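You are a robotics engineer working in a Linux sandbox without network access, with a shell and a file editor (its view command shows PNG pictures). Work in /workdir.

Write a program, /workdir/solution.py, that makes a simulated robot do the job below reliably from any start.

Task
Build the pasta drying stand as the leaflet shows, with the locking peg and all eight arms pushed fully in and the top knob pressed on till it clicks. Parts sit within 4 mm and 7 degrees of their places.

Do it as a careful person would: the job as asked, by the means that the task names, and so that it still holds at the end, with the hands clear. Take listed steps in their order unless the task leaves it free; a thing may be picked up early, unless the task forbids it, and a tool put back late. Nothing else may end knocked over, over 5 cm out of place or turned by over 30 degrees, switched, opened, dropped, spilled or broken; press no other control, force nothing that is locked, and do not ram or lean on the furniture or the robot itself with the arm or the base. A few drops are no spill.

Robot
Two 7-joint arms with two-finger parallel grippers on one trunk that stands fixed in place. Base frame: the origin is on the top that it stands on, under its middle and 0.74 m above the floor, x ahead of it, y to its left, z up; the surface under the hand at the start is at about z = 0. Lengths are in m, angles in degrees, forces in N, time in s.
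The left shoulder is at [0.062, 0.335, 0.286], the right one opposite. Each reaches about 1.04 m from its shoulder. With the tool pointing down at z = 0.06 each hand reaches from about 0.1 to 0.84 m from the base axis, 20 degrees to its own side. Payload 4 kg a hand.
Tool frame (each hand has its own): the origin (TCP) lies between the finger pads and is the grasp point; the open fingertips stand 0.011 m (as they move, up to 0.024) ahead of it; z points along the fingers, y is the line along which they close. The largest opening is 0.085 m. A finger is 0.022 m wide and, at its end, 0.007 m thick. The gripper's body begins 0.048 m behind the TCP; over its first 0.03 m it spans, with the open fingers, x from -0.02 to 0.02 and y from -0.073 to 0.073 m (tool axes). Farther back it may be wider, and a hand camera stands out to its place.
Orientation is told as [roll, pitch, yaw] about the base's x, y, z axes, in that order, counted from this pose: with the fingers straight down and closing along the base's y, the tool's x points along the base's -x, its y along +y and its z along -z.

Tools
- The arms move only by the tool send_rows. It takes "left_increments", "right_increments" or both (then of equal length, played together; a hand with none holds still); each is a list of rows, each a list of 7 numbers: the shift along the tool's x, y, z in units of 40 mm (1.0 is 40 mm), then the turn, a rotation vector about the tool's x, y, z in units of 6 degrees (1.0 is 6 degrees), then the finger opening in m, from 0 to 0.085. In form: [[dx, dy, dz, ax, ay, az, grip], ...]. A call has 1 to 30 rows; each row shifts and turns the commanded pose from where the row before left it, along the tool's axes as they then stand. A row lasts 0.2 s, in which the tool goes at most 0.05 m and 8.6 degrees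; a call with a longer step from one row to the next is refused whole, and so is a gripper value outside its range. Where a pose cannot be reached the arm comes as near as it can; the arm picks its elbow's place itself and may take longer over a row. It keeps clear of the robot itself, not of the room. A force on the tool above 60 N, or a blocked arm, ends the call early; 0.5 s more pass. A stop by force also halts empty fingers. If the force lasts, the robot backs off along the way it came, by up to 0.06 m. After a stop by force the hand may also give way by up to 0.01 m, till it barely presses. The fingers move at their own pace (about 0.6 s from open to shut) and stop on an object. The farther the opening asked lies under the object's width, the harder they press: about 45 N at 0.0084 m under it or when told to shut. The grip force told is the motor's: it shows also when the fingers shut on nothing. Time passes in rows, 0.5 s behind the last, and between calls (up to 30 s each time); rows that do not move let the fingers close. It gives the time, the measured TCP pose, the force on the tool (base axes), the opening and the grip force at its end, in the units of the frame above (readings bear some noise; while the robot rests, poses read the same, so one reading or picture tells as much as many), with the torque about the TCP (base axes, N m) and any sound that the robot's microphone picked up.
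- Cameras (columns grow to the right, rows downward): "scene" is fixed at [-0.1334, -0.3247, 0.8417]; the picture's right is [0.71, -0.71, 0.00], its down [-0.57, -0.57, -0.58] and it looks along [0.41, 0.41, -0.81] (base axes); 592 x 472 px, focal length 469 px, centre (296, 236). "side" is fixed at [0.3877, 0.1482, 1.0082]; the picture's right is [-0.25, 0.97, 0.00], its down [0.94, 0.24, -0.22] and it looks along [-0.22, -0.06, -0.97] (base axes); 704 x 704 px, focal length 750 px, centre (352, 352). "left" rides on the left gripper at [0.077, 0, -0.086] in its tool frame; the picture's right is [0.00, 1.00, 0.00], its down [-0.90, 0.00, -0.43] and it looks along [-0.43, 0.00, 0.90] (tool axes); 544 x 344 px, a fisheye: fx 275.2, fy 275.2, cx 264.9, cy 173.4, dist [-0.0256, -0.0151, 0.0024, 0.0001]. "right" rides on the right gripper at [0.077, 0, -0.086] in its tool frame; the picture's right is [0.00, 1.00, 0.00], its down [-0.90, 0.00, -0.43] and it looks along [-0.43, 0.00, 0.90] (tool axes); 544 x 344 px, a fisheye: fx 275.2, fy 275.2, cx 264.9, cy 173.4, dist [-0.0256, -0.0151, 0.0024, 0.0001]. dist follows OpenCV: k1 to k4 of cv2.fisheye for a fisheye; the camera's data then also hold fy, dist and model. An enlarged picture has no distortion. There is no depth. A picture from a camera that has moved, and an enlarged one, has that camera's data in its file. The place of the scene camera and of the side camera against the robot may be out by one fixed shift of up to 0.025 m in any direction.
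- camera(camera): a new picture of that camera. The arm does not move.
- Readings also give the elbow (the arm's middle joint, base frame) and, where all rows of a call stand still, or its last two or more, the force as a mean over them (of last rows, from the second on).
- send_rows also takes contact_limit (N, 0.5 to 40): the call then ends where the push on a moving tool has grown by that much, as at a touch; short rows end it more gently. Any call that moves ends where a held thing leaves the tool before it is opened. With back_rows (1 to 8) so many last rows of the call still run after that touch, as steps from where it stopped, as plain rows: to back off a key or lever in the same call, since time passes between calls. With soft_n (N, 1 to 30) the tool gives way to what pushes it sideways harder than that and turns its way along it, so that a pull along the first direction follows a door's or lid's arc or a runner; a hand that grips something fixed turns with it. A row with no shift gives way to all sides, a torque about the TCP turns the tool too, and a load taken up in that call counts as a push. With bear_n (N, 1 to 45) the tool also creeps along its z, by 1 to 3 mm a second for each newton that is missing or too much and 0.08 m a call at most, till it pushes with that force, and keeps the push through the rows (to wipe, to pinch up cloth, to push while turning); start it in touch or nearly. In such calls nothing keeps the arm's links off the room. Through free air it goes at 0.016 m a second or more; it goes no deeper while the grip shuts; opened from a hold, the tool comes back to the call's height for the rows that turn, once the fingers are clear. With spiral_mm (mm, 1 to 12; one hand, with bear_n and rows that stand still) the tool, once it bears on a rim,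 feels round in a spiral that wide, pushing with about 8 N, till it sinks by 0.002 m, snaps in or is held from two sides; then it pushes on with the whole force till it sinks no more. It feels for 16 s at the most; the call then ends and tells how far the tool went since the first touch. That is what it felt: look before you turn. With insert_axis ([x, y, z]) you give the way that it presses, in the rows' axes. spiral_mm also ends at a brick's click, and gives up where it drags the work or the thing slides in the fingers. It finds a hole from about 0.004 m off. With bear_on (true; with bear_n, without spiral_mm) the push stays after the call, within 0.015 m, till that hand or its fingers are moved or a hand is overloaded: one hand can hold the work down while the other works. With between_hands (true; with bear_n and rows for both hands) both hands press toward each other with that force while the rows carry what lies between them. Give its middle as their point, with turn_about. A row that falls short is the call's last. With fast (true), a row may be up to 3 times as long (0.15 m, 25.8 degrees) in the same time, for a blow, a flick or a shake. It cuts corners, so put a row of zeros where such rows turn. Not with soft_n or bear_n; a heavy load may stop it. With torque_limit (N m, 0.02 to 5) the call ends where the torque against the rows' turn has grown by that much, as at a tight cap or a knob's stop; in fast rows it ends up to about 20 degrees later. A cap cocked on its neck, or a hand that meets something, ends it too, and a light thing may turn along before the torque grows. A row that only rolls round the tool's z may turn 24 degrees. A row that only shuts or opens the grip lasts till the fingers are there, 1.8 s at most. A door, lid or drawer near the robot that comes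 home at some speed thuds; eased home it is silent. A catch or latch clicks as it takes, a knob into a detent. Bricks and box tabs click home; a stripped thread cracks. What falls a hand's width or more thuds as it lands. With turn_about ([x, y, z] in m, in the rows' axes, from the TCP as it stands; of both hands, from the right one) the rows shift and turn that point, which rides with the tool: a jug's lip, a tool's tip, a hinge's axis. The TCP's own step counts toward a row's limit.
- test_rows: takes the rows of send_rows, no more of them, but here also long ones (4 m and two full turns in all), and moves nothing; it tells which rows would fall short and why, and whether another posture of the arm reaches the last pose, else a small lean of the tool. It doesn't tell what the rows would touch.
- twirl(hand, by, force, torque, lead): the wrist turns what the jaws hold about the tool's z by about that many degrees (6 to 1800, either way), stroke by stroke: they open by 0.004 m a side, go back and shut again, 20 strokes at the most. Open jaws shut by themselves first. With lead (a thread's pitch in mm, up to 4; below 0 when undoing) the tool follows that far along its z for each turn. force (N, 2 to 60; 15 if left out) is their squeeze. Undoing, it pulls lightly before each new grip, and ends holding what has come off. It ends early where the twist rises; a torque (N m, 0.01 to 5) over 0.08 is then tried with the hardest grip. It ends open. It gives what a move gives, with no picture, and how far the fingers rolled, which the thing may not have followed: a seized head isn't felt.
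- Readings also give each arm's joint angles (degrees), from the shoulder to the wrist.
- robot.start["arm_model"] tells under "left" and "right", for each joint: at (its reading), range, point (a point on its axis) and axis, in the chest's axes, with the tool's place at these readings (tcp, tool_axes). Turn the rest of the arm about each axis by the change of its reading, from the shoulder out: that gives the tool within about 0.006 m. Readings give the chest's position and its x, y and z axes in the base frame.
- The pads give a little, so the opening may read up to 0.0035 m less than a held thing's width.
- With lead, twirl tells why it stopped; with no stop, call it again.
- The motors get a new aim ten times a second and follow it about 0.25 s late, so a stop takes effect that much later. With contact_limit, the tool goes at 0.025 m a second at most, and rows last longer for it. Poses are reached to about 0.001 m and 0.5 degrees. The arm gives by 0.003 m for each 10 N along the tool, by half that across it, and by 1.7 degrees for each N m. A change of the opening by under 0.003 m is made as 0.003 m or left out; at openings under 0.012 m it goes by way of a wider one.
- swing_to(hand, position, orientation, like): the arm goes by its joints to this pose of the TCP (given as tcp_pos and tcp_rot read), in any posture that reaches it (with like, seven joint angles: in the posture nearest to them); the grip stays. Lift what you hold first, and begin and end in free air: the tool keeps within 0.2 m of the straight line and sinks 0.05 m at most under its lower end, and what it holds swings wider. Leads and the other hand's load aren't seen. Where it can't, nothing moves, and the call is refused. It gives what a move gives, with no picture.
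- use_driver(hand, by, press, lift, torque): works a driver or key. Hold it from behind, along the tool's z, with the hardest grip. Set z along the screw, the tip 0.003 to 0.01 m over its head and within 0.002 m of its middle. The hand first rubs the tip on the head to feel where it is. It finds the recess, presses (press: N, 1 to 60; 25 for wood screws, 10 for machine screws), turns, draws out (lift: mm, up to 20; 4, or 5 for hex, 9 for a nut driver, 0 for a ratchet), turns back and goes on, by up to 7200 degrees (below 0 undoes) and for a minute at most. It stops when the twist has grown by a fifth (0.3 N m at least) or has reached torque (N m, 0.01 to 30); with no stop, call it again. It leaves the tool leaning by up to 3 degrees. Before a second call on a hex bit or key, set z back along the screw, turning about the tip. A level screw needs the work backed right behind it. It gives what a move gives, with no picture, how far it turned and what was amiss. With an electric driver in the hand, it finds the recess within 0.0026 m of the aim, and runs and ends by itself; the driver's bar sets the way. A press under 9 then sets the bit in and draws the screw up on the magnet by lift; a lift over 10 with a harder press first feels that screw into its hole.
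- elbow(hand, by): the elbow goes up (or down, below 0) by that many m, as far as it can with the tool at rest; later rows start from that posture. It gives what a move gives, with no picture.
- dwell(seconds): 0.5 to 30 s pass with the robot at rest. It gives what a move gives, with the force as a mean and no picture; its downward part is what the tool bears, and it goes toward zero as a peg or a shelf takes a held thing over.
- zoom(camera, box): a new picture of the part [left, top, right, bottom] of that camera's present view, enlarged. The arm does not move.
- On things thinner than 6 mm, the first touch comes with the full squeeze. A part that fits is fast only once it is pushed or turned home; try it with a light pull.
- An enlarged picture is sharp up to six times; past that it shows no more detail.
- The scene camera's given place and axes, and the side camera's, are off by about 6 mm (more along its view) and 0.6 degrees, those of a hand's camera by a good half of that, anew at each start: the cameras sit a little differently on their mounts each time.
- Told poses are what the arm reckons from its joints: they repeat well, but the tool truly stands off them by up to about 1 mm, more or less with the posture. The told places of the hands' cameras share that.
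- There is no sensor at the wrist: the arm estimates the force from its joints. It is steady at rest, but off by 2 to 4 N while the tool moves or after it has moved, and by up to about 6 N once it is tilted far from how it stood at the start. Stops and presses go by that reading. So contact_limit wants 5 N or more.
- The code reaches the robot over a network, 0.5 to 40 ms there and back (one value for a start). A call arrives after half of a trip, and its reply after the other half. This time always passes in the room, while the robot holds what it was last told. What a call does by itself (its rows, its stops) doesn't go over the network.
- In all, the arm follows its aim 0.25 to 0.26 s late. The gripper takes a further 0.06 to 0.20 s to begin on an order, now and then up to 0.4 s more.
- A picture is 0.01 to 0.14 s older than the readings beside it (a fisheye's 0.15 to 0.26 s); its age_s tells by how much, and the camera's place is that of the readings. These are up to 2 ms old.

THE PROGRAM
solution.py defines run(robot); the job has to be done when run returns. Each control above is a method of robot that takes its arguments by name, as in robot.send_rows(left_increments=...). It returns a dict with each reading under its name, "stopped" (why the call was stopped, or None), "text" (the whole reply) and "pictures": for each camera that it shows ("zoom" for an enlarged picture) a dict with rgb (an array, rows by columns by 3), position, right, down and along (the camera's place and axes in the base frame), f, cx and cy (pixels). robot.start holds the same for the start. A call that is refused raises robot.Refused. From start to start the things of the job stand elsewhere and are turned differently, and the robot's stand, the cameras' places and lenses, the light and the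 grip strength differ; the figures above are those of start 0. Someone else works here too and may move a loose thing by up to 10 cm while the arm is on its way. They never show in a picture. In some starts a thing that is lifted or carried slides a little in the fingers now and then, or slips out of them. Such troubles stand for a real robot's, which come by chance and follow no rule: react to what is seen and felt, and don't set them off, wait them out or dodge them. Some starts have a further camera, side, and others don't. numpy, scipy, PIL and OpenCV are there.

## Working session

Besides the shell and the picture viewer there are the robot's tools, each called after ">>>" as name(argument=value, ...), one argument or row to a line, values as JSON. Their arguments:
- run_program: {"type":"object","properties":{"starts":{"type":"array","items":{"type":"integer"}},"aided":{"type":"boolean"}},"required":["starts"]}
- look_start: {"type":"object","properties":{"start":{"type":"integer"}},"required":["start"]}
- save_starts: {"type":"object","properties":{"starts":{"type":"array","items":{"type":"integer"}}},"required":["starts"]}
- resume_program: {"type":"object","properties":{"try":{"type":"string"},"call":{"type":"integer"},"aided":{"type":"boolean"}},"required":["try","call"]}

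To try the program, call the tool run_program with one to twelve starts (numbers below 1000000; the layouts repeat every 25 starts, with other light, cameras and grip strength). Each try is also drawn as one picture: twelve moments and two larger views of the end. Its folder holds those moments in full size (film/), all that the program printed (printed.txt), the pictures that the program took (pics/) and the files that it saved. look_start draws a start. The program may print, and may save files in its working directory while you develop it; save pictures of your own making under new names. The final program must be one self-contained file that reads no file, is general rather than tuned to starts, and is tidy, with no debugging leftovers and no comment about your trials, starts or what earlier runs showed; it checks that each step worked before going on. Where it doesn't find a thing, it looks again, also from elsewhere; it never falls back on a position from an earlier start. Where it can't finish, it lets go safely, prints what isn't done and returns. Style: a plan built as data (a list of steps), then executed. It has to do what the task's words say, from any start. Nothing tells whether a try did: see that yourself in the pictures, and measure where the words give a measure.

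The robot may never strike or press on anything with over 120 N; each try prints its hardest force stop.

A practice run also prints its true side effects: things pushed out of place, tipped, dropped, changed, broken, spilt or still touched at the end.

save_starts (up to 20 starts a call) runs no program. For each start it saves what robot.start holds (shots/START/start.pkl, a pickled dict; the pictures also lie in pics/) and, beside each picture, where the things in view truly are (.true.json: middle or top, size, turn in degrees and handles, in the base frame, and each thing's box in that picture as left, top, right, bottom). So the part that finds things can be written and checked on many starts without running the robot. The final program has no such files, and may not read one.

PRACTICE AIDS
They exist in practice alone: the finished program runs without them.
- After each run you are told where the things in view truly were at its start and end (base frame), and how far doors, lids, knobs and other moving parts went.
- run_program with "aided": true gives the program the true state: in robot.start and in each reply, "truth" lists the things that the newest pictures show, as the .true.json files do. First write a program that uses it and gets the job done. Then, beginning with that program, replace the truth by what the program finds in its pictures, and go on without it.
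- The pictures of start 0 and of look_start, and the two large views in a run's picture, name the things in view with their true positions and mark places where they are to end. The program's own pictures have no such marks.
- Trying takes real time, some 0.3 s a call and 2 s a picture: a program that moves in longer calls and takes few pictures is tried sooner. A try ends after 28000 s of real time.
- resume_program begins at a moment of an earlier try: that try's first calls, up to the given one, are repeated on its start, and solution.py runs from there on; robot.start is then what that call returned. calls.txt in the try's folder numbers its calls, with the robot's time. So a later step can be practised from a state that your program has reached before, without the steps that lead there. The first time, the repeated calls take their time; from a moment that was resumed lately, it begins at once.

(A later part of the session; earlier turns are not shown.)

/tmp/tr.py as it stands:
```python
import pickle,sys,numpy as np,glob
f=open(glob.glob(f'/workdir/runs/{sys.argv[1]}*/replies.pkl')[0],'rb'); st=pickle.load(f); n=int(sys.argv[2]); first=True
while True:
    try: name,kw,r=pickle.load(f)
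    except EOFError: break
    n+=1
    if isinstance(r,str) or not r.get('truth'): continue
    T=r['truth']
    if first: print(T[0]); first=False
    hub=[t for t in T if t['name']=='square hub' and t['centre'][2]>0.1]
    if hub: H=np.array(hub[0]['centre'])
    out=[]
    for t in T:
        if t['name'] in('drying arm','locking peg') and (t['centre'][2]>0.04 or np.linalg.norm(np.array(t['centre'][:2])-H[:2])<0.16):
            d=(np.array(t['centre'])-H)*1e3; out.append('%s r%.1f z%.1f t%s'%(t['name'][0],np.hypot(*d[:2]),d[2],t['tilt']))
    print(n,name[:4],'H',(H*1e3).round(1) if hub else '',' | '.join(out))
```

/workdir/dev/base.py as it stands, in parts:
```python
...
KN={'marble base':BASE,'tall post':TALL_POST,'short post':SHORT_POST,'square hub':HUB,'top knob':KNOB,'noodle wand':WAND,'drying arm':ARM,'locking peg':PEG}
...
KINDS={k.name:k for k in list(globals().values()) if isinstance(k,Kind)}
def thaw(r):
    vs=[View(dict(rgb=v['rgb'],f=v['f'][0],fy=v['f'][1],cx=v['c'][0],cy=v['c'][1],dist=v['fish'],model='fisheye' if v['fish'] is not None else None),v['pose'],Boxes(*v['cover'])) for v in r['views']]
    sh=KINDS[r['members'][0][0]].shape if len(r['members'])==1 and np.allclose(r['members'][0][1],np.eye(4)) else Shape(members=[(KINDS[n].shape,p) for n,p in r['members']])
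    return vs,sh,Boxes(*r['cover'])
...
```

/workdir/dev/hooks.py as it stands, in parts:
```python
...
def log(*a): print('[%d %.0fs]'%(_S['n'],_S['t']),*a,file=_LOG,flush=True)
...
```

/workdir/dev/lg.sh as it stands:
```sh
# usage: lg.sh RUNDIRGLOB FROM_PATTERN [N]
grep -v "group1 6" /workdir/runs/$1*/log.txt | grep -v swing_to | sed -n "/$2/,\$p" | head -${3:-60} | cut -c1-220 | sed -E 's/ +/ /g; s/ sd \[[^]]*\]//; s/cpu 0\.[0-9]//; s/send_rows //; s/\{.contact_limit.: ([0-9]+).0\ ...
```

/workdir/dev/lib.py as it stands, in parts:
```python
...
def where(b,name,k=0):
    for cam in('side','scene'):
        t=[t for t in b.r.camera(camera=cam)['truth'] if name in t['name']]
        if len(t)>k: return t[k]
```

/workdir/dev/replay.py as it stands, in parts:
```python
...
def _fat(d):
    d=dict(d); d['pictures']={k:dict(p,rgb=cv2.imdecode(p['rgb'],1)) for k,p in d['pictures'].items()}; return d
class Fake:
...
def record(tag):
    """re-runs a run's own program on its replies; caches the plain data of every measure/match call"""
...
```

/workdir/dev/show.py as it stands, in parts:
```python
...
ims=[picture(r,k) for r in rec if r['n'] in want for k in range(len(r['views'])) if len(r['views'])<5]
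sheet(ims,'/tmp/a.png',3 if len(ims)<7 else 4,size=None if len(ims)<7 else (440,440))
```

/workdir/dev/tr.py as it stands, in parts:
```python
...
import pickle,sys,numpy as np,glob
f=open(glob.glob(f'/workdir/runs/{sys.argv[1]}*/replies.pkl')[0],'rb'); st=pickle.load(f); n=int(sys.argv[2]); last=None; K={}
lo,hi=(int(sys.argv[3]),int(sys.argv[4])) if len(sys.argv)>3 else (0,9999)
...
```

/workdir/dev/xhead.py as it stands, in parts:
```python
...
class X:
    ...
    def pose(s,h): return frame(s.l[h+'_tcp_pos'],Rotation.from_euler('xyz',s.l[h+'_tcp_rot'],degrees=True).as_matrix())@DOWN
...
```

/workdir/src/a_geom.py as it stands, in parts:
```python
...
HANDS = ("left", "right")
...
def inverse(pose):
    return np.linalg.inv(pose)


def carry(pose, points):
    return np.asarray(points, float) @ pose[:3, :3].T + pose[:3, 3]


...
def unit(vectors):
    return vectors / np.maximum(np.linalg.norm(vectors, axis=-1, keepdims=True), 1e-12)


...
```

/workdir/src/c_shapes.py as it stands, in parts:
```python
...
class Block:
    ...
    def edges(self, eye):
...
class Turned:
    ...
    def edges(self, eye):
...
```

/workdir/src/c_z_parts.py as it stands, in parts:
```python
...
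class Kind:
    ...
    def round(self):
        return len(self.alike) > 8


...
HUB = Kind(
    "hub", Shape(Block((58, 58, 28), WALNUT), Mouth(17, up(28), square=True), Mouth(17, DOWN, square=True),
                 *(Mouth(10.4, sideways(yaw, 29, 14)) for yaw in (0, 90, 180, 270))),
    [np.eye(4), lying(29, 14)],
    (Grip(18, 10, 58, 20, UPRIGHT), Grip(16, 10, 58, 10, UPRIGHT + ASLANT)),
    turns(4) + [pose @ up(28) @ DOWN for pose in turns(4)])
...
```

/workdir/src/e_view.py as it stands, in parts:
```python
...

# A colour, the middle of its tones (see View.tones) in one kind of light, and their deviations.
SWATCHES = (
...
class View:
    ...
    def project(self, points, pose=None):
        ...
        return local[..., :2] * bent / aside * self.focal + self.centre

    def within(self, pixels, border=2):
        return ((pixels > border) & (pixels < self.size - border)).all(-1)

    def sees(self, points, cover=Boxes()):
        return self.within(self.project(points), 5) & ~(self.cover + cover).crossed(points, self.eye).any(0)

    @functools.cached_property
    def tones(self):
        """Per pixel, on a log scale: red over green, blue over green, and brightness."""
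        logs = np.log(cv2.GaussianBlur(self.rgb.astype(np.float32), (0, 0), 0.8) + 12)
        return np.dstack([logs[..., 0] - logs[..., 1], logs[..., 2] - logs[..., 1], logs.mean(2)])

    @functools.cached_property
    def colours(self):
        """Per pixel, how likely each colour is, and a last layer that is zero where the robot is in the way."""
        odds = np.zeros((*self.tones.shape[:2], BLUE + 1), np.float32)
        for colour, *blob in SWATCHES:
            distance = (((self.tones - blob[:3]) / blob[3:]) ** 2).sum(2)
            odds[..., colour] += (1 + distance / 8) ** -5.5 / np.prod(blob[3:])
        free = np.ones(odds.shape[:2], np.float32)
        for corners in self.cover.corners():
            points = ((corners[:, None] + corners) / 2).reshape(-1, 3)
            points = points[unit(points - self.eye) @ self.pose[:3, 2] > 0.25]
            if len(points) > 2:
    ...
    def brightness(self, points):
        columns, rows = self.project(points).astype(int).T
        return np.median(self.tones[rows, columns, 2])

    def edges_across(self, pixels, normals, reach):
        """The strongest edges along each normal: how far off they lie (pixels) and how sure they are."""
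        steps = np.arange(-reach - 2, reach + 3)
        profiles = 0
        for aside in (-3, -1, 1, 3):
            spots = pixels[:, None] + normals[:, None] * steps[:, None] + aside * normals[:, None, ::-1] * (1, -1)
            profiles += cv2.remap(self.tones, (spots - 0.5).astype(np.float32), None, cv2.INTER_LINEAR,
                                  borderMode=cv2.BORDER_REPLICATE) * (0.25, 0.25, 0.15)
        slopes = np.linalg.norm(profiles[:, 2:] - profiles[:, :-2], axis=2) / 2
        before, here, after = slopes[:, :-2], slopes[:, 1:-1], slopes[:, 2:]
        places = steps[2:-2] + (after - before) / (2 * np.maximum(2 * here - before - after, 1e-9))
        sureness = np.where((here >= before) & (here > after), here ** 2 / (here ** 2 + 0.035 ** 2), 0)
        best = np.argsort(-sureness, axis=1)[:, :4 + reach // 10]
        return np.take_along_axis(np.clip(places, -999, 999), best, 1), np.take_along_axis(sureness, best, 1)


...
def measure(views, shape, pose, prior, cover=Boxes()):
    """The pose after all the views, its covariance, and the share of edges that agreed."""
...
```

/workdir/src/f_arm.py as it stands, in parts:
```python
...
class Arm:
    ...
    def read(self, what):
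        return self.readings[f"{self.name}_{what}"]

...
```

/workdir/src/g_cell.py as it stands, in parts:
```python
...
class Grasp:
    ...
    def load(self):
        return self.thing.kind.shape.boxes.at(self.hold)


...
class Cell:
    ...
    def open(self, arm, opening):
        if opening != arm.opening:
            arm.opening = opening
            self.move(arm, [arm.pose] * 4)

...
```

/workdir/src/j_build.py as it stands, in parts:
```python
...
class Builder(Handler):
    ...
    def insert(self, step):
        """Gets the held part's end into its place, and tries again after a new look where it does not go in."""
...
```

```bash
cd /workdir && cat dev/show.py dev/replay.py; cat > dev/pic.py <<'E'
# usage: pic.py RUN FIRSTCALL n n ... -> /tmp/a.png raw pictures of those calls
import pickle,sys,numpy as np,glob,cv2
f=open(glob.glob(f'/workdir/runs/{sys.argv[1]}*/replies.pkl')[0],'rb'); st=pickle.load(f); n=int(sys.argv[2]); want=[int(a.split(':')[0]) for a in sys.argv[3:]]; cam={int(a.split(':')[0]):a.split(':')[1] for a in sys.argv[3:] if ':' in a}; P=[]
while n<max(want):
    name,kw,r=pickle.load(f); n+=1
    if n in want and not isinstance(r,str):
        for k,p in r['pictures'].items():
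            if n in cam and k!=cam[n]: continue
            im=cv2.imdecode(p['rgb'],1)[...,::-1].copy(); s=520/max(im.shape[:2]); im=cv2.resize(im,None,fx=s,fy=s,interpolation=cv2.INTER_AREA); c=np.zeros((520,520,3),np.uint8); c[:im.shape[0],:im.shape[1]]=im
            cv2.putText(c,f'{n} {k}',(5,20),0,.6,(0,255,255),2); P.append(c)
while len(P)%3 and len(P)>3: P.append(0*P[0])
cv2.imwrite('/tmp/a.png',np.vstack([np.hstack(P[i:i+3]) for i in range(0,len(P),3)]))
E
python3 dev/pic.py 020_start8 0 210 212 213 251 292 250:left
```

```text
# usage: show.py RUN n n n-m ...   (magenta: guess, cyan: fit)
from base import *
rec=record(sys.argv[1]); want=set()
for a in sys.argv[2:]:
    x=list(map(int,a.split('-'))); want|=set(range(x[0],x[-1]+1))
ims=[picture(r,k) for r in rec if r['n'] in want for k in range(len(r['views'])) if len(r['views'])<5]
sheet(ims,'/tmp/a.png',3 if len(ims)<7 else 4,size=None if len(ims)<7 else (440,440))
import sys,pickle,glob,os,time,types; sys.path.insert(0,'/workdir/dev')
import numpy as np,cv2
from m import sheet
np.set_printoptions(precision=2,suppress=True,linewidth=190)
class End(BaseException): pass
def _fat(d):
    d=dict(d); d['pictures']={k:dict(p,rgb=cv2.imdecode(p['rgb'],1)) for k,p in d['pictures'].items()}; return d
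class Fake:
    class Refused(Exception): pass
    def __init__(s,run): s.f=open(run+'/replies.pkl','rb'); s.start=_fat(pickle.load(s.f))
    def __getattr__(s,name):
        def call(**kw):
            try: n,k,r=pickle.load(s.f)
            except EOFError: raise SystemExit
            if n!=name: print('DIVERGED',n,name); raise SystemExit
            if isinstance(r,str): raise s.Refused(r)
            return _fat(r)
        return call
def record(tag):
    """re-runs a run's own program on its replies; caches the plain data of every measure/match call"""
    run=glob.glob(f'/workdir/runs/{tag}*')[0]; cache='/tmp/rec_%s.pkl'%os.path.basename(run)
    if os.path.exists(cache): return pickle.load(open(cache,'rb'))
    os.makedirs('/tmp/rp',exist_ok=True); os.chdir('/tmp/rp')
    m=types.ModuleType('sol'); sys.modules['sol']=m; g=m.__dict__; exec(compile(open(run+'/solution.py').read(),'sol','exec'),g)
    rec=[]; inner=g['measure']; mt=g['match']; depth=[0]
    kinds=g['_KINDS']
    def members(shape):
        for k in kinds:
            if k.shape is shape: return [(k.name,np.eye(4))]
        return [(k.name,p@np.linalg.inv(s.pose)) for s,p in shape.solids for k in kinds if k.shape.solids[0][0] is s]
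    def vw(v): return dict(rgb=v.rgb,pose=v.pose,cover=(v.cover.poses,v.cover.halves),f=v.focal,c=v.centre,fish=v.fisheye)
    def add(views,shape,pose,prior,cover,out,sup,kind):
        c=g['_S']['cell']
        rec.append(dict(n=g['_S']['n'],kind=kind,views=[vw(v) for v in views],members=members(shape),pose=pose,prior=prior,cover=(cover.poses,cover.halves),out=out,sup=sup,truth=g['_S']['truth'],
          tools=c and [a.pose for a in c.arms],mounts=c and [a.mount for a in c.arms],lens=c and [a.lens.pose for a in c.arms],held=bool(c and c.held),stand=c and {n:(t.kind.name,t.pose) for n,t in c.stand.items()}))
    def measure(views,shape,pose,prior,cover=g['Boxes']()):
        depth[0]=1; out=inner(views,shape,pose,prior,cover); depth[0]=0; add(views,shape,pose,prior,cover,out[0],out[2],'measure'); return out
    def match(view,shape,pose,prior,cover=g['Boxes']()):
        out=mt(view,shape,pose,prior,cover)
        if not depth[0]: add([view],shape,pose,prior,cover,pose@g['from_twist'](out.twist),out.support,'match')
        return out
    g['measure'],g['match']=measure,match
    g['run'](Fake(run)); pickle.dump(rec,open(cache,'wb')); return rec
```

View /tmp/a.png

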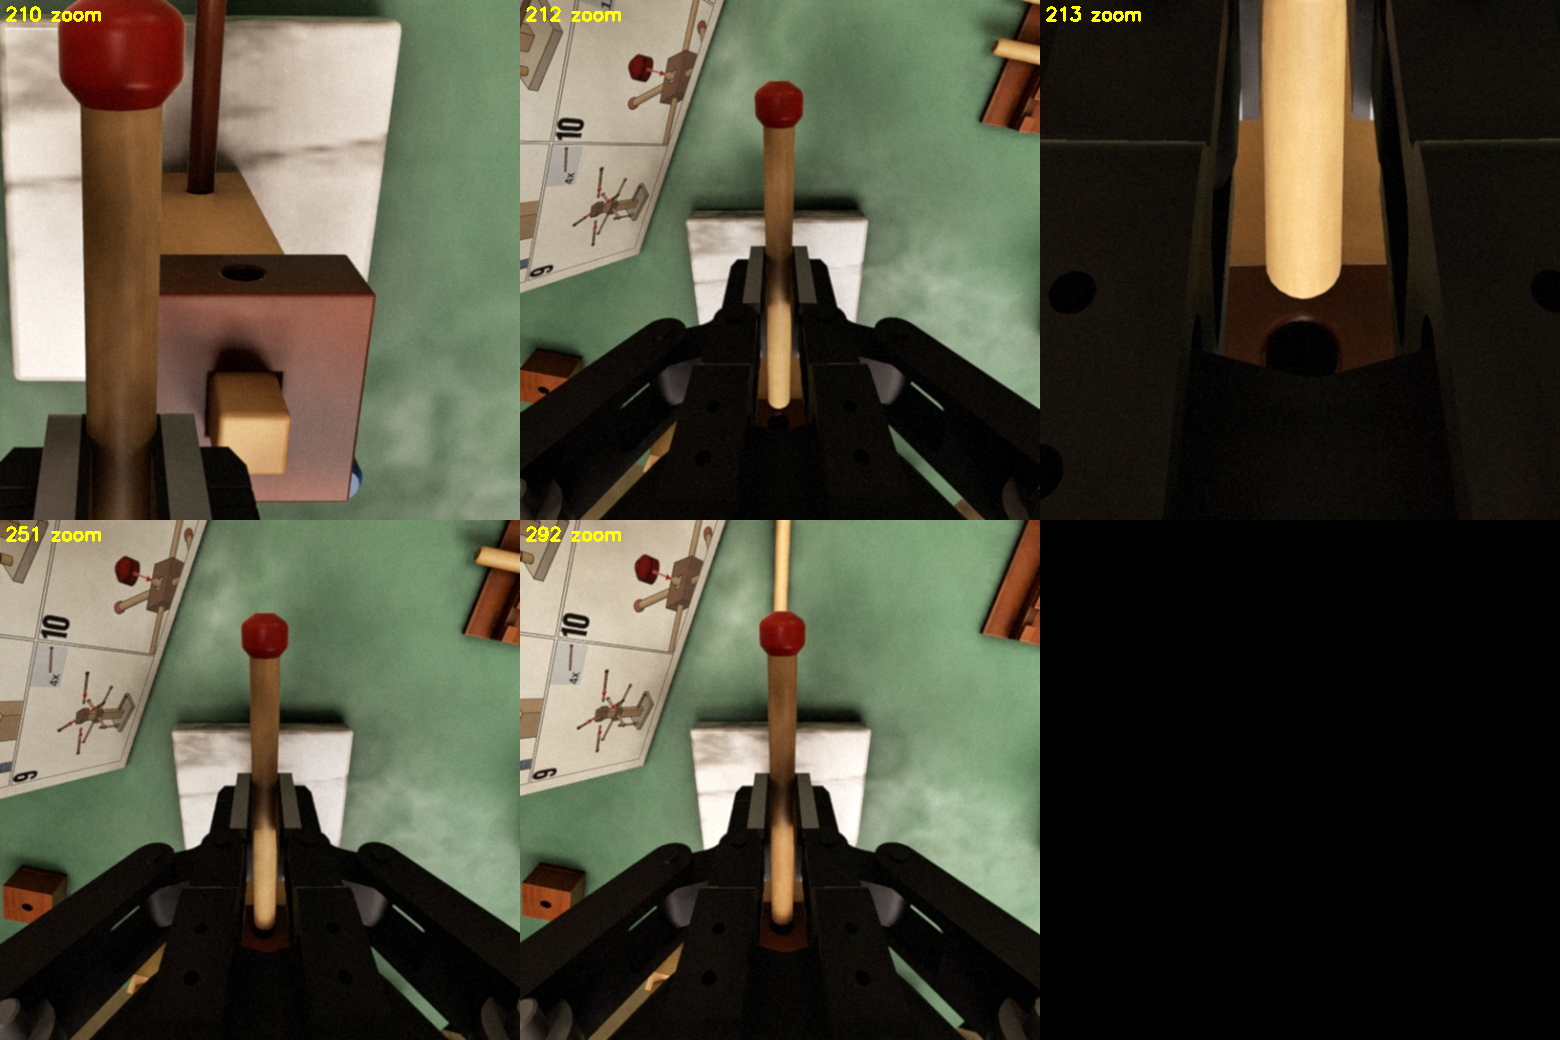

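```bash
cd /workdir && cat dev/base.py | head -40; cat > /tmp/an.py <<'E'
import sys; sys.path.insert(0,'/workdir/dev')
from base import *
for tag in sys.argv[1:]:
    rec=record(tag); print(tag)
    for r in rec:
        if r['kind']!='measure': continue
        nm=r['members'][0][0]
        if nm in('drying arm',) and r['held'] and len(r['members'])==1:
            out=r['out']; c=carry(out,(0,0,.0705)); t=min((t for t in r['truth'] if t['name']=='drying arm'),key=lambda t:np.linalg.norm(c-t['centre']))
            k=int(np.argmin([np.linalg.norm(T[:3,3]-c) for T in r['tools']])); T=r['tools'][k]; h=inverse(T)@out; h0=inverse(T)@r['pose']
            hub=[p for n,(kk,p) in r['stand'].items() if 'hub' in n][-1]
            print(r['n'],HANDS[k][0],'tipz %.1f cz %.1f slope %.1f'%(out[2,3]*1e3,c[2]*1e3,np.degrees(np.arcsin(out[2,2]))),'true',t['centre'][2],t['foot_top_z'],t['tilt'],'| hold tip',(h[:3,3]*1e3).round(1),'was',(h0[:3,3]*1e3).round(1),'tcpz %.1f'%(T[2,3]*1e3),'hubz %.1f'%(hub[2,3]*1e3+14*hub[2,2]))
E
python3 /tmp/an.py 020_start7 020_start8 017_start7 2>&1 | grep -v "^fit\|^calls\|^not done" | cut -c1-200
```

```text
import sys,pickle,glob,time,os; sys.path.insert(0,'/workdir/dev')
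for _f in sorted(glob.glob('/workdir/src/*.py')): exec(compile(open(_f).read(),_f,'exec'))
from m import sheet
np.set_printoptions(precision=2,suppress=True,linewidth=170)
KN={'marble base':BASE,'tall post':TALL_POST,'short post':SHORT_POST,'square hub':HUB,'top knob':KNOB,'noodle wand':WAND,'drying arm':ARM,'locking peg':PEG}
def true_pose(t):
    k=KN[t['name']]; x,y,z=t['centre']
    if k in(ARM,PEG): return standing(x,y,t['yaw'])@lying(20.5,70.5 if k is ARM else 52)
    return standing(x,y,t['yaw'],.006 if k is WAND else 0)
def survey(s):
    out,tr=pickle.load(open(glob.glob(f'/workdir/runs/015_start{s}/survey.pkl')[0],'rb')); V=[]
    for o in out:
        cov=Boxes(o['cover'],o['halves'])+Boxes(o['cover2'],o['halves2']); own=0 if o['hand']=='left' else len(o['cover'])
        cov=cov[[i for i in range(len(cov.halves)) if i not in range(own+7,own+12)]]
        v=View(o['pic'],o['tool']@o['mount'],cov); v.tag=o['tag']; v.hand=o['hand']; v.tool=o['tool']; v.mount=o['mount']; V.append(v)
    return V,[(KN[t['name']],true_pose(t)) for t in tr if t['name'] in KN]
STARTS=(2,3,4,7,26,30,31,34)
def draw(v,items,scale=1,col=(255,255,0)):
    im=cv2.resize(v.rgb[:,:,::-1],None,fx=scale,fy=scale,interpolation=cv2.INTER_CUBIC)
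    for sh,p in items:
        pts=carry(p,sh.edges(carry(inverse(p),v.eye))[0]); pts=pts[~v.cover.crossed(pts,v.eye).any(0)]
        for u in v.project(pts):
            if np.abs(u).max()<2000: cv2.circle(im,tuple(((u*scale-.5)*16).astype(int).tolist()),14,col,-1,cv2.LINE_AA,4)
    return im
from replay import record
KINDS={k.name:k for k in list(globals().values()) if isinstance(k,Kind)}
def thaw(r):
    vs=[View(dict(rgb=v['rgb'],f=v['f'][0],fy=v['f'][1],cx=v['c'][0],cy=v['c'][1],dist=v['fish'],model='fisheye' if v['fish'] is not None else None),v['pose'],Boxes(*v['cover'])) for v in r['views']]
    sh=KINDS[r['members'][0][0]].shape if len(r['members'])==1 and np.allclose(r['members'][0][1],np.eye(4)) else Shape(members=[(KINDS[n].shape,p) for n,p in r['members']])
    return vs,sh,Boxes(*r['cover'])
def picture(r,k=0,size=None):
    vs,sh,cov=thaw(r); v=vs[k]; im=np.ascontiguousarray(v.rgb[:,:,::-1])
    for p,col in((r['pose'],(255,0,255)),(r['out'],(255,255,0))):
        pts=carry(p,sh.edges(carry(inverse(p),v.eye))[0]); pts=pts[v.sees(pts,cov)]
        for u in v.project(pts): cv2.circle(im,tuple(((u-.5)*16).astype(int).tolist()),20 if col[1] else 12,col,-1,cv2.LINE_AA,4)
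    cv2.putText(im,'%d %s %.2f'%(r['n'],r['members'][-1][0],r['sup']),(4,16),0,.55,(0,255,255),1); return im
e "sol", line 1794, in run
  File "sol", line 1711, in run
  File "sol", line 1787, in carry_out
  File "sol", line 1701, in carry_out
  File "sol", line 1656, in fit
  File "sol", line 1412, in fetch
  File "sol", line 1756, in g
  File "sol", line 1381, in plan
IndexError: list index out of range

020_start7
192 l tipz 162.2 cz 162.2 slope 0.0 true 0.162 [0.155, 0.17] 0 | hold tip [-71.7   0.4  16.2] was [-71.6   0.   16.4] tcpz 178.3 hubz 161.8
215 l tipz 162.5 cz 162.5 slope 0.1 true 0.162 [0.154, 0.17] 1 | hold tip [-71.5   1.   16.1] was [-71.8   0.   15.7] tcpz 178.4 hubz 162.9
239 l tipz 164.4 cz 163.0 slope -1.1 true 0.161 [0.153, 0.17] 1 | hold tip [-72.5   0.6  13. ] was [-72.8  -0.   15.7] tcpz 177.0 hubz 162.2
250 l tipz 161.8 cz 160.9 slope -0.8 true 0.158 [0.15, 0.166] 0 | hold tip [-72.4   0.6  13.7] was [-72.5   0.6  13. ] tcpz 175.9 hubz 162.5
261 l tipz 164.0 cz 162.8 slope -0.9 true 0.16 [0.152, 0.168] 0 | hold tip [-72.5   0.6  13. ] was [-72.4   0.6  13.7] tcpz 177.9 hubz 162.7
272 l tipz 161.2 cz 162.2 slope 0.8 true 0.16 [0.151, 0.168] 1 | hold tip [-72.3   0.6  14.2] was [-72.5   0.6  13. ] tcpz 177.4 hubz 162.7
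283 l tipz 161.8 cz 161.0 slope -0.7 true 0.158 [0.151, 0.166] 0 | hold tip [-72.5   0.5  14.6] was [-72.3   0.6  14.2] tcpz 177.2 hubz 162.5
323 l tipz 161.4 cz 161.4 slope -0.0 true 0.161 [0.153, 0.169] 1 | hold tip [-71.1   0.6  19.7] was [-71.6   0.   19.9] tcpz 180.7 hubz 162.4
348 l tipz 165.9 cz 164.0 slope -1.5 true 0.163 [0.153, 0.173] 15 | hold tip [-70.8   0.5   0.7] was [-71.1   0.    3.7] tcpz 177.7 hubz 163.4
389 l tipz 163.4 cz 161.3 slope -1.7 true 0.162 [0.15, 0.173] 30 | hold tip [-70.8   0.6   7.2] was [-70.9  -0.    7.3] tcpz 180.8 hubz 163.7
465 l tipz 236.0 cz 236.1 slope 0.1 true 0.236 [0.227, 0.245] 15 | hold tip [-72.    0.4  20.1] was [-72.1   0.   20. ] tcpz 256.5 hubz 236.0
489 l tipz 237.3 cz 238.3 slope 0.8 true 0.238 [0.228, 0.247] 19 | hold tip [-71.5   0.6  20.4] was [-72.1  -0.   20.9] tcpz 258.1 hubz 236.7
020_start8
213 l tipz 165.1 cz 163.9 slope -1.0 true 0.163 [0.156, 0.171] 0 | hold tip [-71.7   0.   14.8] was [-72.3  -0.   16.8] tcpz 179.8 hubz 162.4
224 l tipz 163.4 cz 163.4 slope 0.0 true 0.162 [0.154, 0.171] 1 | hold tip [-71.6  -0.   14.6] was [-71.7   0.   14.8] tcpz 179.0 hubz 162.5
235 l tipz 163.3 cz 163.1 slope -0.1 true 0.162 [0.153, 0.171] 1 | hold tip [-71.7   0.   14.5] was [-71.6  -0.   14.6] tcpz 178.8 hubz 162.7
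246 l tipz 162.9 cz 162.9 slope -0.0 true 0.162 [0.153, 0.171] 1 | hold tip [-71.7   0.1  14.4] was [-71.7   0.   14.5] tcpz 178.6 hubz 162.4
287 l tipz 165.1 cz 164.6 slope -0.4 true 0.164 [0.156, 0.172] 0 | hold tip [-71.4  -0.   17.8] was [-71.4   0.   20. ] tcpz 183.3 hubz 162.8
346 l tipz 163.3 cz 161.6 slope -1.4 true 0.162 [0.154, 0.17] 1 | hold tip [-69.9   0.    2.8] was [-70.9   0.    3.9] tcpz 177.8 hubz 162.4
405 l tipz 166.1 cz 165.1 slope -0.8 true 0.164 [0.156, 0.172] 0 | hold tip [-72.4  -0.   19.1] was [-71.9   0.   21.8] tcpz 185.3 hubz 162.8
416 l tipz 163.8 cz 163.5 slope -0.3 true 0.162 [0.154, 0.171] 1 | hold tip [-72.5  -0.   18.8] was [-72.4  -0.   19.1] tcpz 183.9 hubz 162.4
427 l tipz 161.9 cz 162.5 slope 0.5 true 0.162 [0.152, 0.171] 1 | hold tip [-72.5   0.   18.9] was [-72.5  -0.   18.8] tcpz 183.1 hubz 162.4
017_start7
197 l tipz 162.1 cz 163.2 slope 0.9 true 0.163 [0.155, 0.171] 1 | hold tip [-71.3   0.3  15.4] was [-72.2   0.   15.6] tcpz 178.8 hubz 162.5
219 l tipz 161.9 cz 162.1 slope 0.1 true 0.162 [0.154, 0.17] 1 | hold tip [-72.1   0.7  16.2] was [-72.    0.   16.3] tcpz 178.4 hubz 162.5
242 l tipz 162.8 cz 163.6 slope 0.6 true 0.163 [0.155, 0.171] 1 | hold tip [-71.9   0.6  16.3] was [-71.9   0.   16.9] tcpz 179.1 hubz 163.0
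266 l tipz 162.7 cz 161.8 slope -0.7 true 0.162 [0.152, 0.172] 15 | hold tip [-69.7   0.4   4.4] was [-69.9  -0.    3.7] tcpz 178.2 hubz 163.2
```

```bash
cd /workdir && cat > /tmp/an2.py <<'E'
import sys; sys.path.insert(0,'/workdir/dev')
from base import *
for tag,n in (('020_start8',213),('020_start7',239),('020_start7',192)):
    r=[r for r in record(tag) if r['n']==n and r['kind']=='measure'][0]; vs,sh,cov=thaw(r)
    for v in vs:
        for h in (0.012,0.110):
            p=carry(r['out'],(0,0,h)); u=v.project(p)
            if not v.within(u,10): continue
            d=np.linalg.norm(p-v.eye); depth=(p-v.eye)@v.pose[:3,2]; w=v.focal[0]*0.005/depth
            row=v.rgb[int(u[1])-3:int(u[1])+4,:,1].mean(0); a=int(u[0]-w)
            print(tag,n,v.size,'f %.0f'%v.focal[0],'h',h,'d %.0f'%(d*1e3),'model edge %.1f'%(u[0]-w-a),row[a-6:a+7].round().astype(int))
E
python3 /tmp/an2.py
```

```text
020_start8 213 [544 544] f 356 h 0.012 d 173 model edge 0.4 [ 52  52  51  52  51  54  81 115 134 146 155 162 169]
020_start8 213 [544 544] f 356 h 0.11 d 116 model edge 0.5 [77 78 77 77 80 79 77 73 75 81 82 84 83]
020_start8 213 [544 544] f 1257 h 0.012 d 173 model edge 0.5 [ 73  72  69  70  68  69  91 128 145 149 151 154 158]
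020_start7 239 [544 544] f 332 h 0.012 d 166 model edge 0.1 [ 43  43  42  43  40  48 115 183 205 217 229 238 242]
020_start7 239 [544 544] f 332 h 0.11 d 106 model edge 0.1 [153 158 162 162 161 158 104  86 103 114 125 134 143]
020_start7 239 [544 544] f 1222 h 0.012 d 166 model edge 0.2 [ 43  43  43  44  43  40  70 118 140 148 159 168 177]
020_start7 192 [544 544] f 332 h 0.012 d 167 model edge 0.8 [119 121 119 115 110 103 119 210 238 242 247 247 247]
020_start7 192 [544 544] f 332 h 0.11 d 107 model edge 0.0 [203 204 204 200 196 190 163 157 160 161 159 157 155]
020_start7 192 [544 544] f 1222 h 0.012 d 167 model edge 0.1 [121 120 119 117 117 115 133 200 241 240 242 242 244]
```

```bash
cd /workdir && cat > /tmp/an3.py <<'E'
import sys; sys.path.insert(0,'/workdir/dev')
from base import *
ims=[]
for tag,n in (('020_start8',213),('020_start7',239),('020_start7',192)):
    r=[r for r in record(tag) if r['n']==n and r['kind']=='measure'][0]; vs,sh,cov=thaw(r)
    hub=[p for n,(kk,p) in r['stand'].items() if 'hub' in n][-1]
    for k,(v,c,hw) in enumerate(((vs[1],carry(r['out'],(0,0,-.004)),90),(vs[0],carry(r['out'],(0,0,.132)),45))):
        s=260/hw; u=v.project(c).astype(int)-hw; u=np.maximum(u,0); im=v.rgb[u[1]:u[1]+2*hw,u[0]:u[0]+2*hw,::-1]; im=cv2.resize(((im/255.)**.6*255).astype(np.uint8),(520,520),interpolation=cv2.INTER_CUBIC)
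        for shp,p,col in((sh,r['pose'],(255,0,255)),(sh,r['out'],(255,255,0)),(HUB.shape,hub,(0,255,0))):
            pts=carry(p,shp.edges(carry(inverse(p),v.eye))[0])
            for q in (v.project(pts)-u)*s:
                if np.abs(q).max()<2000: cv2.circle(im,tuple(((q-.5)*16).astype(int).tolist()),30,col,-1,cv2.LINE_AA,4)
        cv2.putText(im,f'{tag} {n}',(5,20),0,.6,(0,255,255),2); ims.append(im)
cv2.imwrite('/tmp/a.png',np.vstack([np.hstack(ims[0::2]),np.hstack(ims[1::2])]))
E
python3 /tmp/an3.py; grep calibrate runs/020_start*/log.txt | grep -v ==== | cut -c1-220
```

```text
(no output)
```

View /tmp/a.png

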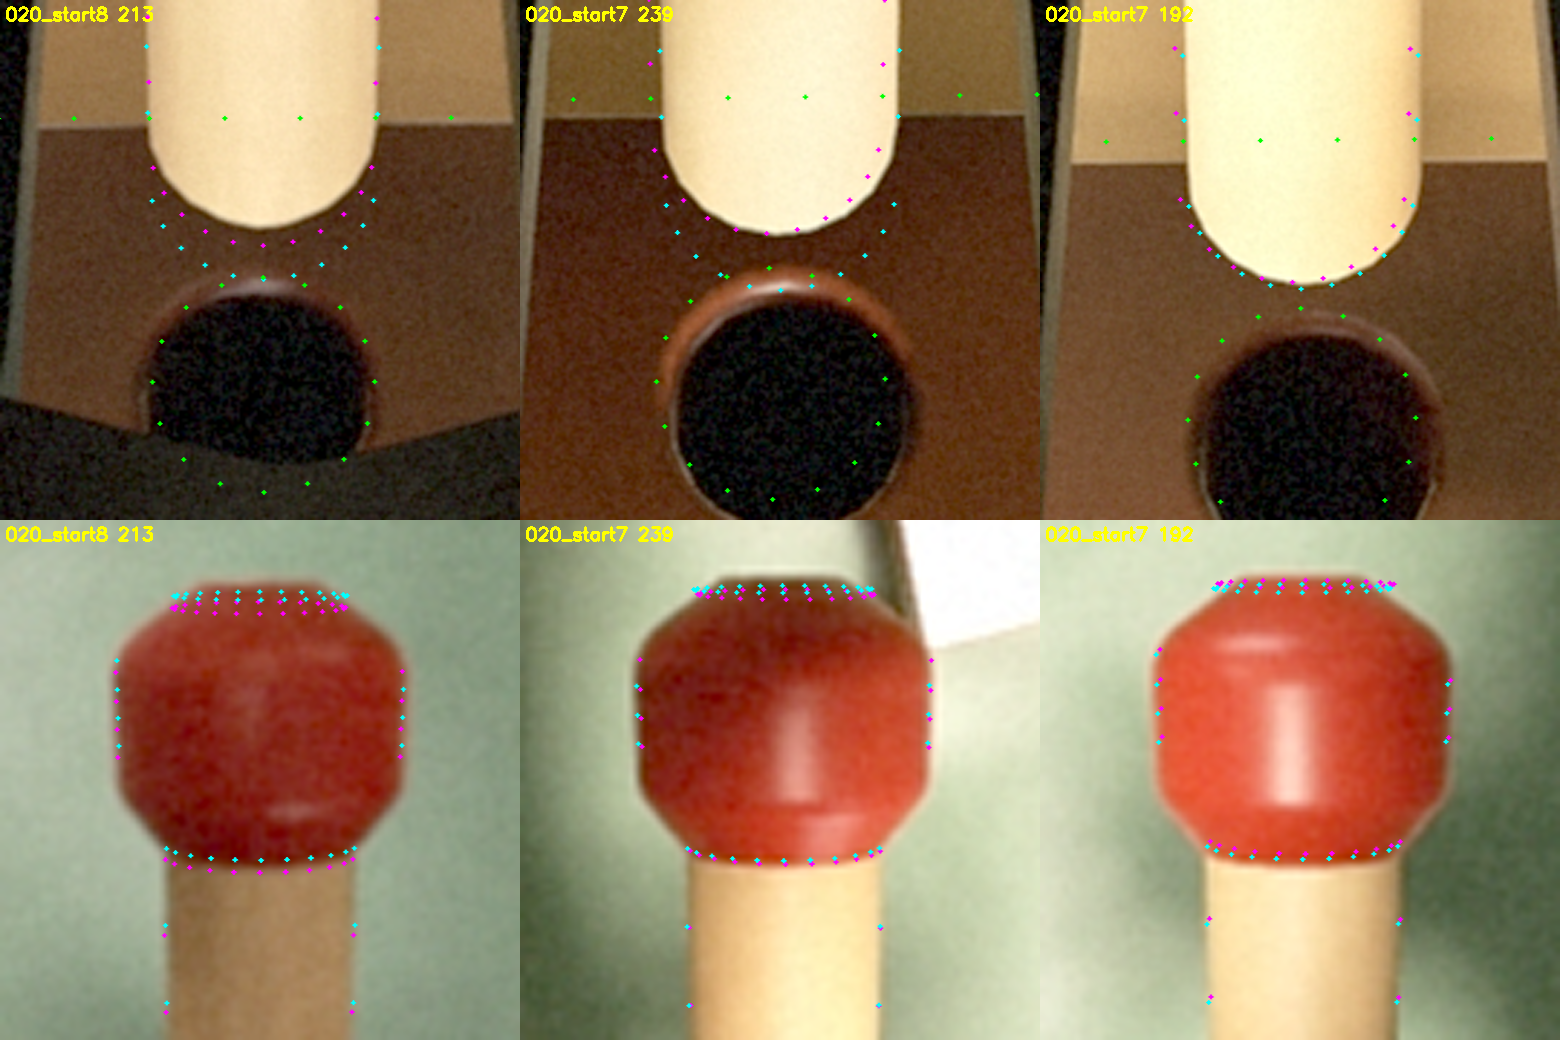

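```bash
cd /workdir && cat > /tmp/ev.py <<'E'
# re-measures recorded cases with the present src; compares with truth
import sys; sys.path.insert(0,'/workdir/dev')
from base import *
from collections import defaultdict
res=defaultdict(list)
for tag in sys.argv[1:]:
    for r in record(tag):
        if r['kind']!='measure' or len(r['members'])!=1 or r['sup']<.45 or not r['views']: continue
        nm=r['members'][0][0]; k=KINDS[nm]; tr=[t for t in r['truth'] if KN.get(t['name']) is k]
        if not tr: continue
        vs,sh,cov=thaw(r); out,_,sup=measure(vs,sh,r['pose'],r['prior'],cov); c=carry(out,sh.middle)
        t=min(tr,key=lambda t:np.linalg.norm(c-t['centre'])); e=(c-t['centre'])*1e3
        if np.linalg.norm(e)>8: continue
        inhand=r['held'] and min(np.linalg.norm(T[:3,3]-c) for T in r['tools'])<.05 and len(vs)==2
        res[nm+(' held' if inhand else ' fitted' if c[2]>.1 else '')].append([*e,e@unit(vs[0].eye-c),sup])
for k,v in sorted(res.items()):
    v=np.array(v); print('%-22s n%3d mean'%(k,len(v)),v.mean(0),'sd',v.std(0)[:4])
E
python3 /tmp/ev.py 020_start7 020_start8 017_start7
python3 - <<'E'
p='/workdir/src/e_view.py'; s=open(p).read()
a=s.index('    @functools.cached_property\n    def tones'); b=s.index('    @functools.cached_property\n    def colours')
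s=s[:a]+'''    @functools.cached_property
    def smooth(self):
        return cv2.GaussianBlur(self.rgb.astype(np.float32), (0, 0), 0.8) + 12

    @functools.cached_property
    def tones(self):
        """Per pixel, on a log scale: red over green, blue over green, and brightness."""
        return np.log(self.smooth) @ TONES

'''+s[b:]
a=s.index('        profiles = 0\n'); b=s.index('        best = np.argsort(-sureness')
s=s[:a]+'''        profiles = 0
        for aside in (-3, -1, 1, 3):
            spots = pixels[:, None] + normals[:, None] * steps[:, None] + aside * normals[:, None, ::-1] * (1, -1)
            profiles += cv2.remap(self.smooth, (spots - 0.5).astype(np.float32), None, cv2.INTER_LINEAR,
                                  borderMode=cv2.BORDER_REPLICATE) / 4
        slopes, contrasts = (np.linalg.norm((values[:, 2:] - values[:, :-2]) @ TONES * (1, 1, 0.6), axis=2) / 2
                             for values in (profiles, np.log(profiles)))
        before, here, after, contrast = slopes[:, :-2], slopes[:, 1:-1], slopes[:, 2:], contrasts[:, 1:-1]
        places = steps[2:-2] + (after - before) / (2 * np.maximum(2 * here - before - after, 1e-9))
        sureness = np.where((here >= before) & (here > after), contrast ** 2 / (contrast ** 2 + 0.035 ** 2), 0)
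'''+s[b:]
s=s.replace('''# A colour, the middle''','''TONES = np.array([(1, 0, 1 / 3), (-1, -1, 1 / 3), (0, 1, 1 / 3)], np.float32)

# A colour, the middle''')
open(p,'w').write(s)
E
echo; python3 /tmp/ev.py 020_start7 020_start8 017_start7
```

```text
drying arm             n 21 mean [ 0.29  0.15 -0.4  -0.47  0.71] sd [0.78 0.35 1.25 1.31]
drying arm fitted      n  9 mean [-0.03 -0.24  0.15 -0.07  0.77] sd [0.75 0.35 0.98 0.93]
drying arm held        n 25 mean [-0.02  0.04  0.92  0.59  0.66] sd [0.38 0.38 0.99 0.89]
hub                    n 11 mean [-0.36 -0.29 -0.79 -0.79  0.77] sd [0.57 0.37 0.51 0.57]
hub fitted             n 51 mean [ 0.1  -0.18 -0.41 -0.54  0.72] sd [0.53 0.53 0.38 0.45]
hub held               n  4 mean [ 0.38  0.36 -0.87 -0.78  0.69] sd [0.39 0.48 0.33 0.61]
locking peg            n  7 mean [-0.06  0.13 -0.28 -0.34  0.6 ] sd [0.43 0.49 0.46 0.48]
locking peg held       n  4 mean [ 0.15 -0.07 -1.24 -1.12  0.61] sd [0.37 0.52 0.43 0.46]
marble base            n 18 mean [ 0.3  -0.47  1.66  1.54  0.62] sd [0.62 0.55 0.42 0.3 ]
noodle wand            n  6 mean [ 0.29 -0.17  1.19  1.32  0.66] sd [0.51 0.47 1.18 1.19]
noodle wand fitted     n  3 mean [-0.22 -0.26  0.29  0.38  0.71] sd [0.26 0.38 0.45 0.32]
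short post             n  5 mean [-0.25 -0.25 -0.19 -0.24  0.68] sd [0.41 0.38 0.25 0.48]
short post fitted      n  2 mean [-0.8   0.37 -1.16 -1.38  0.65] sd [0.54 0.34 0.83 1.12]
short post held        n  2 mean [-1.02 -0.09 -0.71 -1.07  0.66] sd [0.05 0.32 0.09 0.05]
tall post              n  6 mean [ 0.04 -0.37 -0.83 -0.81  0.7 ] sd [0.32 0.3  0.32 0.4 ]
tall post fitted       n 17 mean [-0.03 -0.43 -1.42 -1.23  0.62] sd [0.62 0.44 0.59 0.99]
top knob               n  3 mean [-0.57 -0.56  0.2   0.26  0.79] sd [0.15 0.32 0.05 0.06]

drying arm             n 21 mean [ 0.44  0.19 -0.68 -0.79  0.77] sd [0.78 0.35 1.28 1.33]
drying arm fitted      n  9 mean [ 0.07 -0.29  1.26  0.98  0.75] sd [0.73 0.32 1.16 1.1 ]
drying arm held        n 25 mean [0.03 0.01 0.85 0.59 0.72] sd [0.37 0.36 0.45 0.47]
hub                    n 11 mean [-0.22 -0.36 -0.4  -0.36  0.75] sd [0.52 0.36 0.48 0.49]
hub fitted             n 51 mean [ 0.11 -0.12 -0.28 -0.41  0.69] sd [0.51 0.53 0.31 0.42]
hub held               n  4 mean [ 0.32  0.54 -0.38 -0.2   0.68] sd [0.2  0.37 0.17 0.4 ]
locking peg            n  7 mean [-0.14  0.01  0.72  0.84  0.64] sd [0.77 0.44 0.81 0.94]
locking peg held       n  4 mean [-0.06 -0.23  0.06  0.38  0.63] sd [0.37 0.59 0.56 0.47]
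marble base            n 18 mean [ 0.34 -0.56  1.29  1.16  0.6 ] sd [0.66 0.58 0.38 0.32]
noodle wand            n  6 mean [ 0.19 -0.13  0.95  1.04  0.72] sd [0.38 0.34 0.48 0.45]
noodle wand fitted     n  2 mean [-0.09 -0.45  0.5   0.52  0.79] sd [0.15 0.17 0.46 0.3 ]
noodle wand held       n  1 mean [-0.96  0.28  1.95  2.15  0.72] sd [0. 0. 0. 0.]
short post             n  5 mean [-0.11 -0.27 -0.39 -0.42  0.71] sd [0.33 0.36 0.21 0.31]
short post fitted      n  2 mean [-0.51  0.16 -0.97 -1.09  0.68] sd [0.38 0.16 0.34 0.5 ]
short post held        n  2 mean [-0.65 -0.27 -0.24 -0.47  0.69] sd [0.1  0.3  0.25 0.09]
tall post              n  6 mean [ 0.11 -0.29 -0.92 -0.93  0.76] sd [0.34 0.39 0.18 0.24]
tall post fitted       n 17 mean [-0.01 -0.33 -1.14 -0.92  0.66] sd [0.6  0.37 0.43 0.81]
top knob               n  3 mean [-0.56 -0.59  0.35  0.41  0.8 ] sd [0.11 0.34 0.06 0.05]
```

```bash
cd /workdir && python3 dev/tr.py 020_start7 0 470 500 | sed -E 's/l[0-9.]+\/-?[0-9]+ \| //; s/shp[^|]*\| //' | cut -c1-170; sh dev/lg.sh 020_start7 "fit the upper arm 1" 30 | grep -v "NEW KEYS"; python3 dev/show.py 020_start7 474-476 2>/dev/null
```

```text
470 zoom B333,126 | tap 0,2,111 | sqh -1,3,163 | sqh -2,5,237 | d86.5/-3 | d82.0/-2 | d82.0/-5 | d80.3/-4 | d99.5/0
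471 send B333,126 | tap 0,2,111 | sqh -1,4,164 | sqh -3,8,238 | d86.5/-4 | d82.0/-2 | d82.2/-6 | d80.8/-6 | d90.2/-1
472 send B333,126 | tap 0,0,111 | sqh 1,-1,163 | sqh 1,-1,237 | d86.3/-5 | d80.6/-3 | d81.6/-4 | d81.6/-3 | d90.0/-6
483 send B333,126 | tap 0,0,111 | sqh 1,-1,163 | sqh 1,-1,237 | d86.3/-5 | d80.6/-3 | d81.6/-4 | d81.6/-3 | d90.0/-6 | d45.9/80
484 send B333,126 | tap 0,0,111 | sqh 1,-1,163 | sqh 1,-1,237 | d86.3/-5 | d80.6/-3 | d81.6/-4 | d81.6/-3 | d90.0/-6 | d42.1/88
487 send B333,126 | tap 0,0,111 | sqh 1,-1,163 | sqh 1,-1,237 | d86.3/-5 | d80.6/-3 | d81.6/-4 | d81.6/-3 | d90.0/-6
493 send B333,126 | tap 0,0,111 | sqh 1,-1,163 | sqh 0,-1,237 | d86.3/-5 | d80.6/-3 | d81.6/-4 | d81.6/-3 | d90.2/-6 | d93.6/-1
495 send B333,126 | tap 0,0,111 | sqh 0,-1,163 | sqh -1,0,237 | d86.3/-5 | d81.5/-3 | d82.2/-3 | d81.6/-4 | d91.2/-6 | d81.0/-1
496 send B333,126 | tap 0,0,111 | sqh 1,-1,163 | sqh 0,-1,237 | d86.3/-5 | d80.6/-3 | d81.6/-4 | d81.6/-3 | d90.2/-6 | d81.3/-3
448 ===== fit the upper arm 1
448 plan ('upper arm 1', 'left', ([286., -328., 20.]), 'grip', 1, 'tilt 15', 'cost 1.2', None) cpu 1.3
455 drying arm 1 sup 0.68 d [-0.1 -1. 0.6] [-0.1 -0.4 -0. ] err [0.1 0.4 0.1] tilt 0
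457 left cl12 [0.2836, -0.3227, 0.0404] F [-1.3, 0.6, 0.4] op 0.0187 
461 group26 1 sup 0.64 d [0.7 -0.7 -0.4] [0.4 -0.1 0.6] 
462 hub 1 sup 0.62 d [-0.2 -0.1 -0.5] [0.2 0.3 -0.1] err [-0.1 -0.1 -1. ] tilt 0
465 drying arm 2 sup 0.67 d [-0.2 0.4 0.1] [0.2 -0.2 0. ] err [-0.6 0.6 0.1] tilt 15
469 left cl8 [0.3531, 0.0331, 0.257] F [-0.9, -3.1, 0.9] op 0.0099 
470 group26 1 sup 0.54 d [-0.4 -1.2 0.3] [-0.4 0.4 -0. ] 
470 gave_way ('upper arm 1', False_) 
471 left cl8 [0.3501, 0.0451, 0.2569] F [-0.9, -6.2, 0.5] op 0.0099 
474 group26 1 sup 0.61 d [0.7 -0.3 -0.4] [0.2 -0.2 -0.3] 
475 hub 1 sup 0.75 d [-0. 1. -0.3] [0. 0.4 0.6] err [-0.6 0.6 -0.7] tilt 0
476 drying arm 1 sup 0.50 d [0.1 0.7 -2.7] [0.2 2.8 0. ] err [-3. 11.7 1.5] tilt 18
476 look_over ('upper arm 1', ([0.32, -0.42, -2.4 ]), 'yaw 45.3') 
476 ===== fit the upper arm 2
476 plan ('upper arm 2', 'left', ([287., -360., 20.]), 'grip', 1, 'tilt 15', 'cost 1.0', None) cpu 1.0
478 drying arm 1 sup 0.68 d [-0.1 -1. 0.7] [-0.1 -0.4 -0. ] err [0. 0.5 0. ] tilt 0
480 left cl12 [0.2845, -0.3546, 0.0402] F [-2.1, 0.5, 0.7] op 0.0192 
485 group26 1 sup 0.69 d [-0.2 0.6 -0.4] [0.1 0. 0.1] 
486 hub 1 sup 0.79 d [-0.3 -0. 0.1] [-0. -0. 0.1] err [-0.3 -0.1 -0.3] tilt 0
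489 drying arm 2 sup 0.62 d [0.5 0.6 0.5] [0.3 0.5 -0. ] err [-0. 0. 0.3] tilt 19
493 left cl8 [0.4248, 0.1465, 0.2567] F [-0.8, 0.6, -2.2] op 0.0099 
494 group26 1 sup 0.55 d [-0.4 -0.2 0.9] [-0.1 0.2 0.4] 
```

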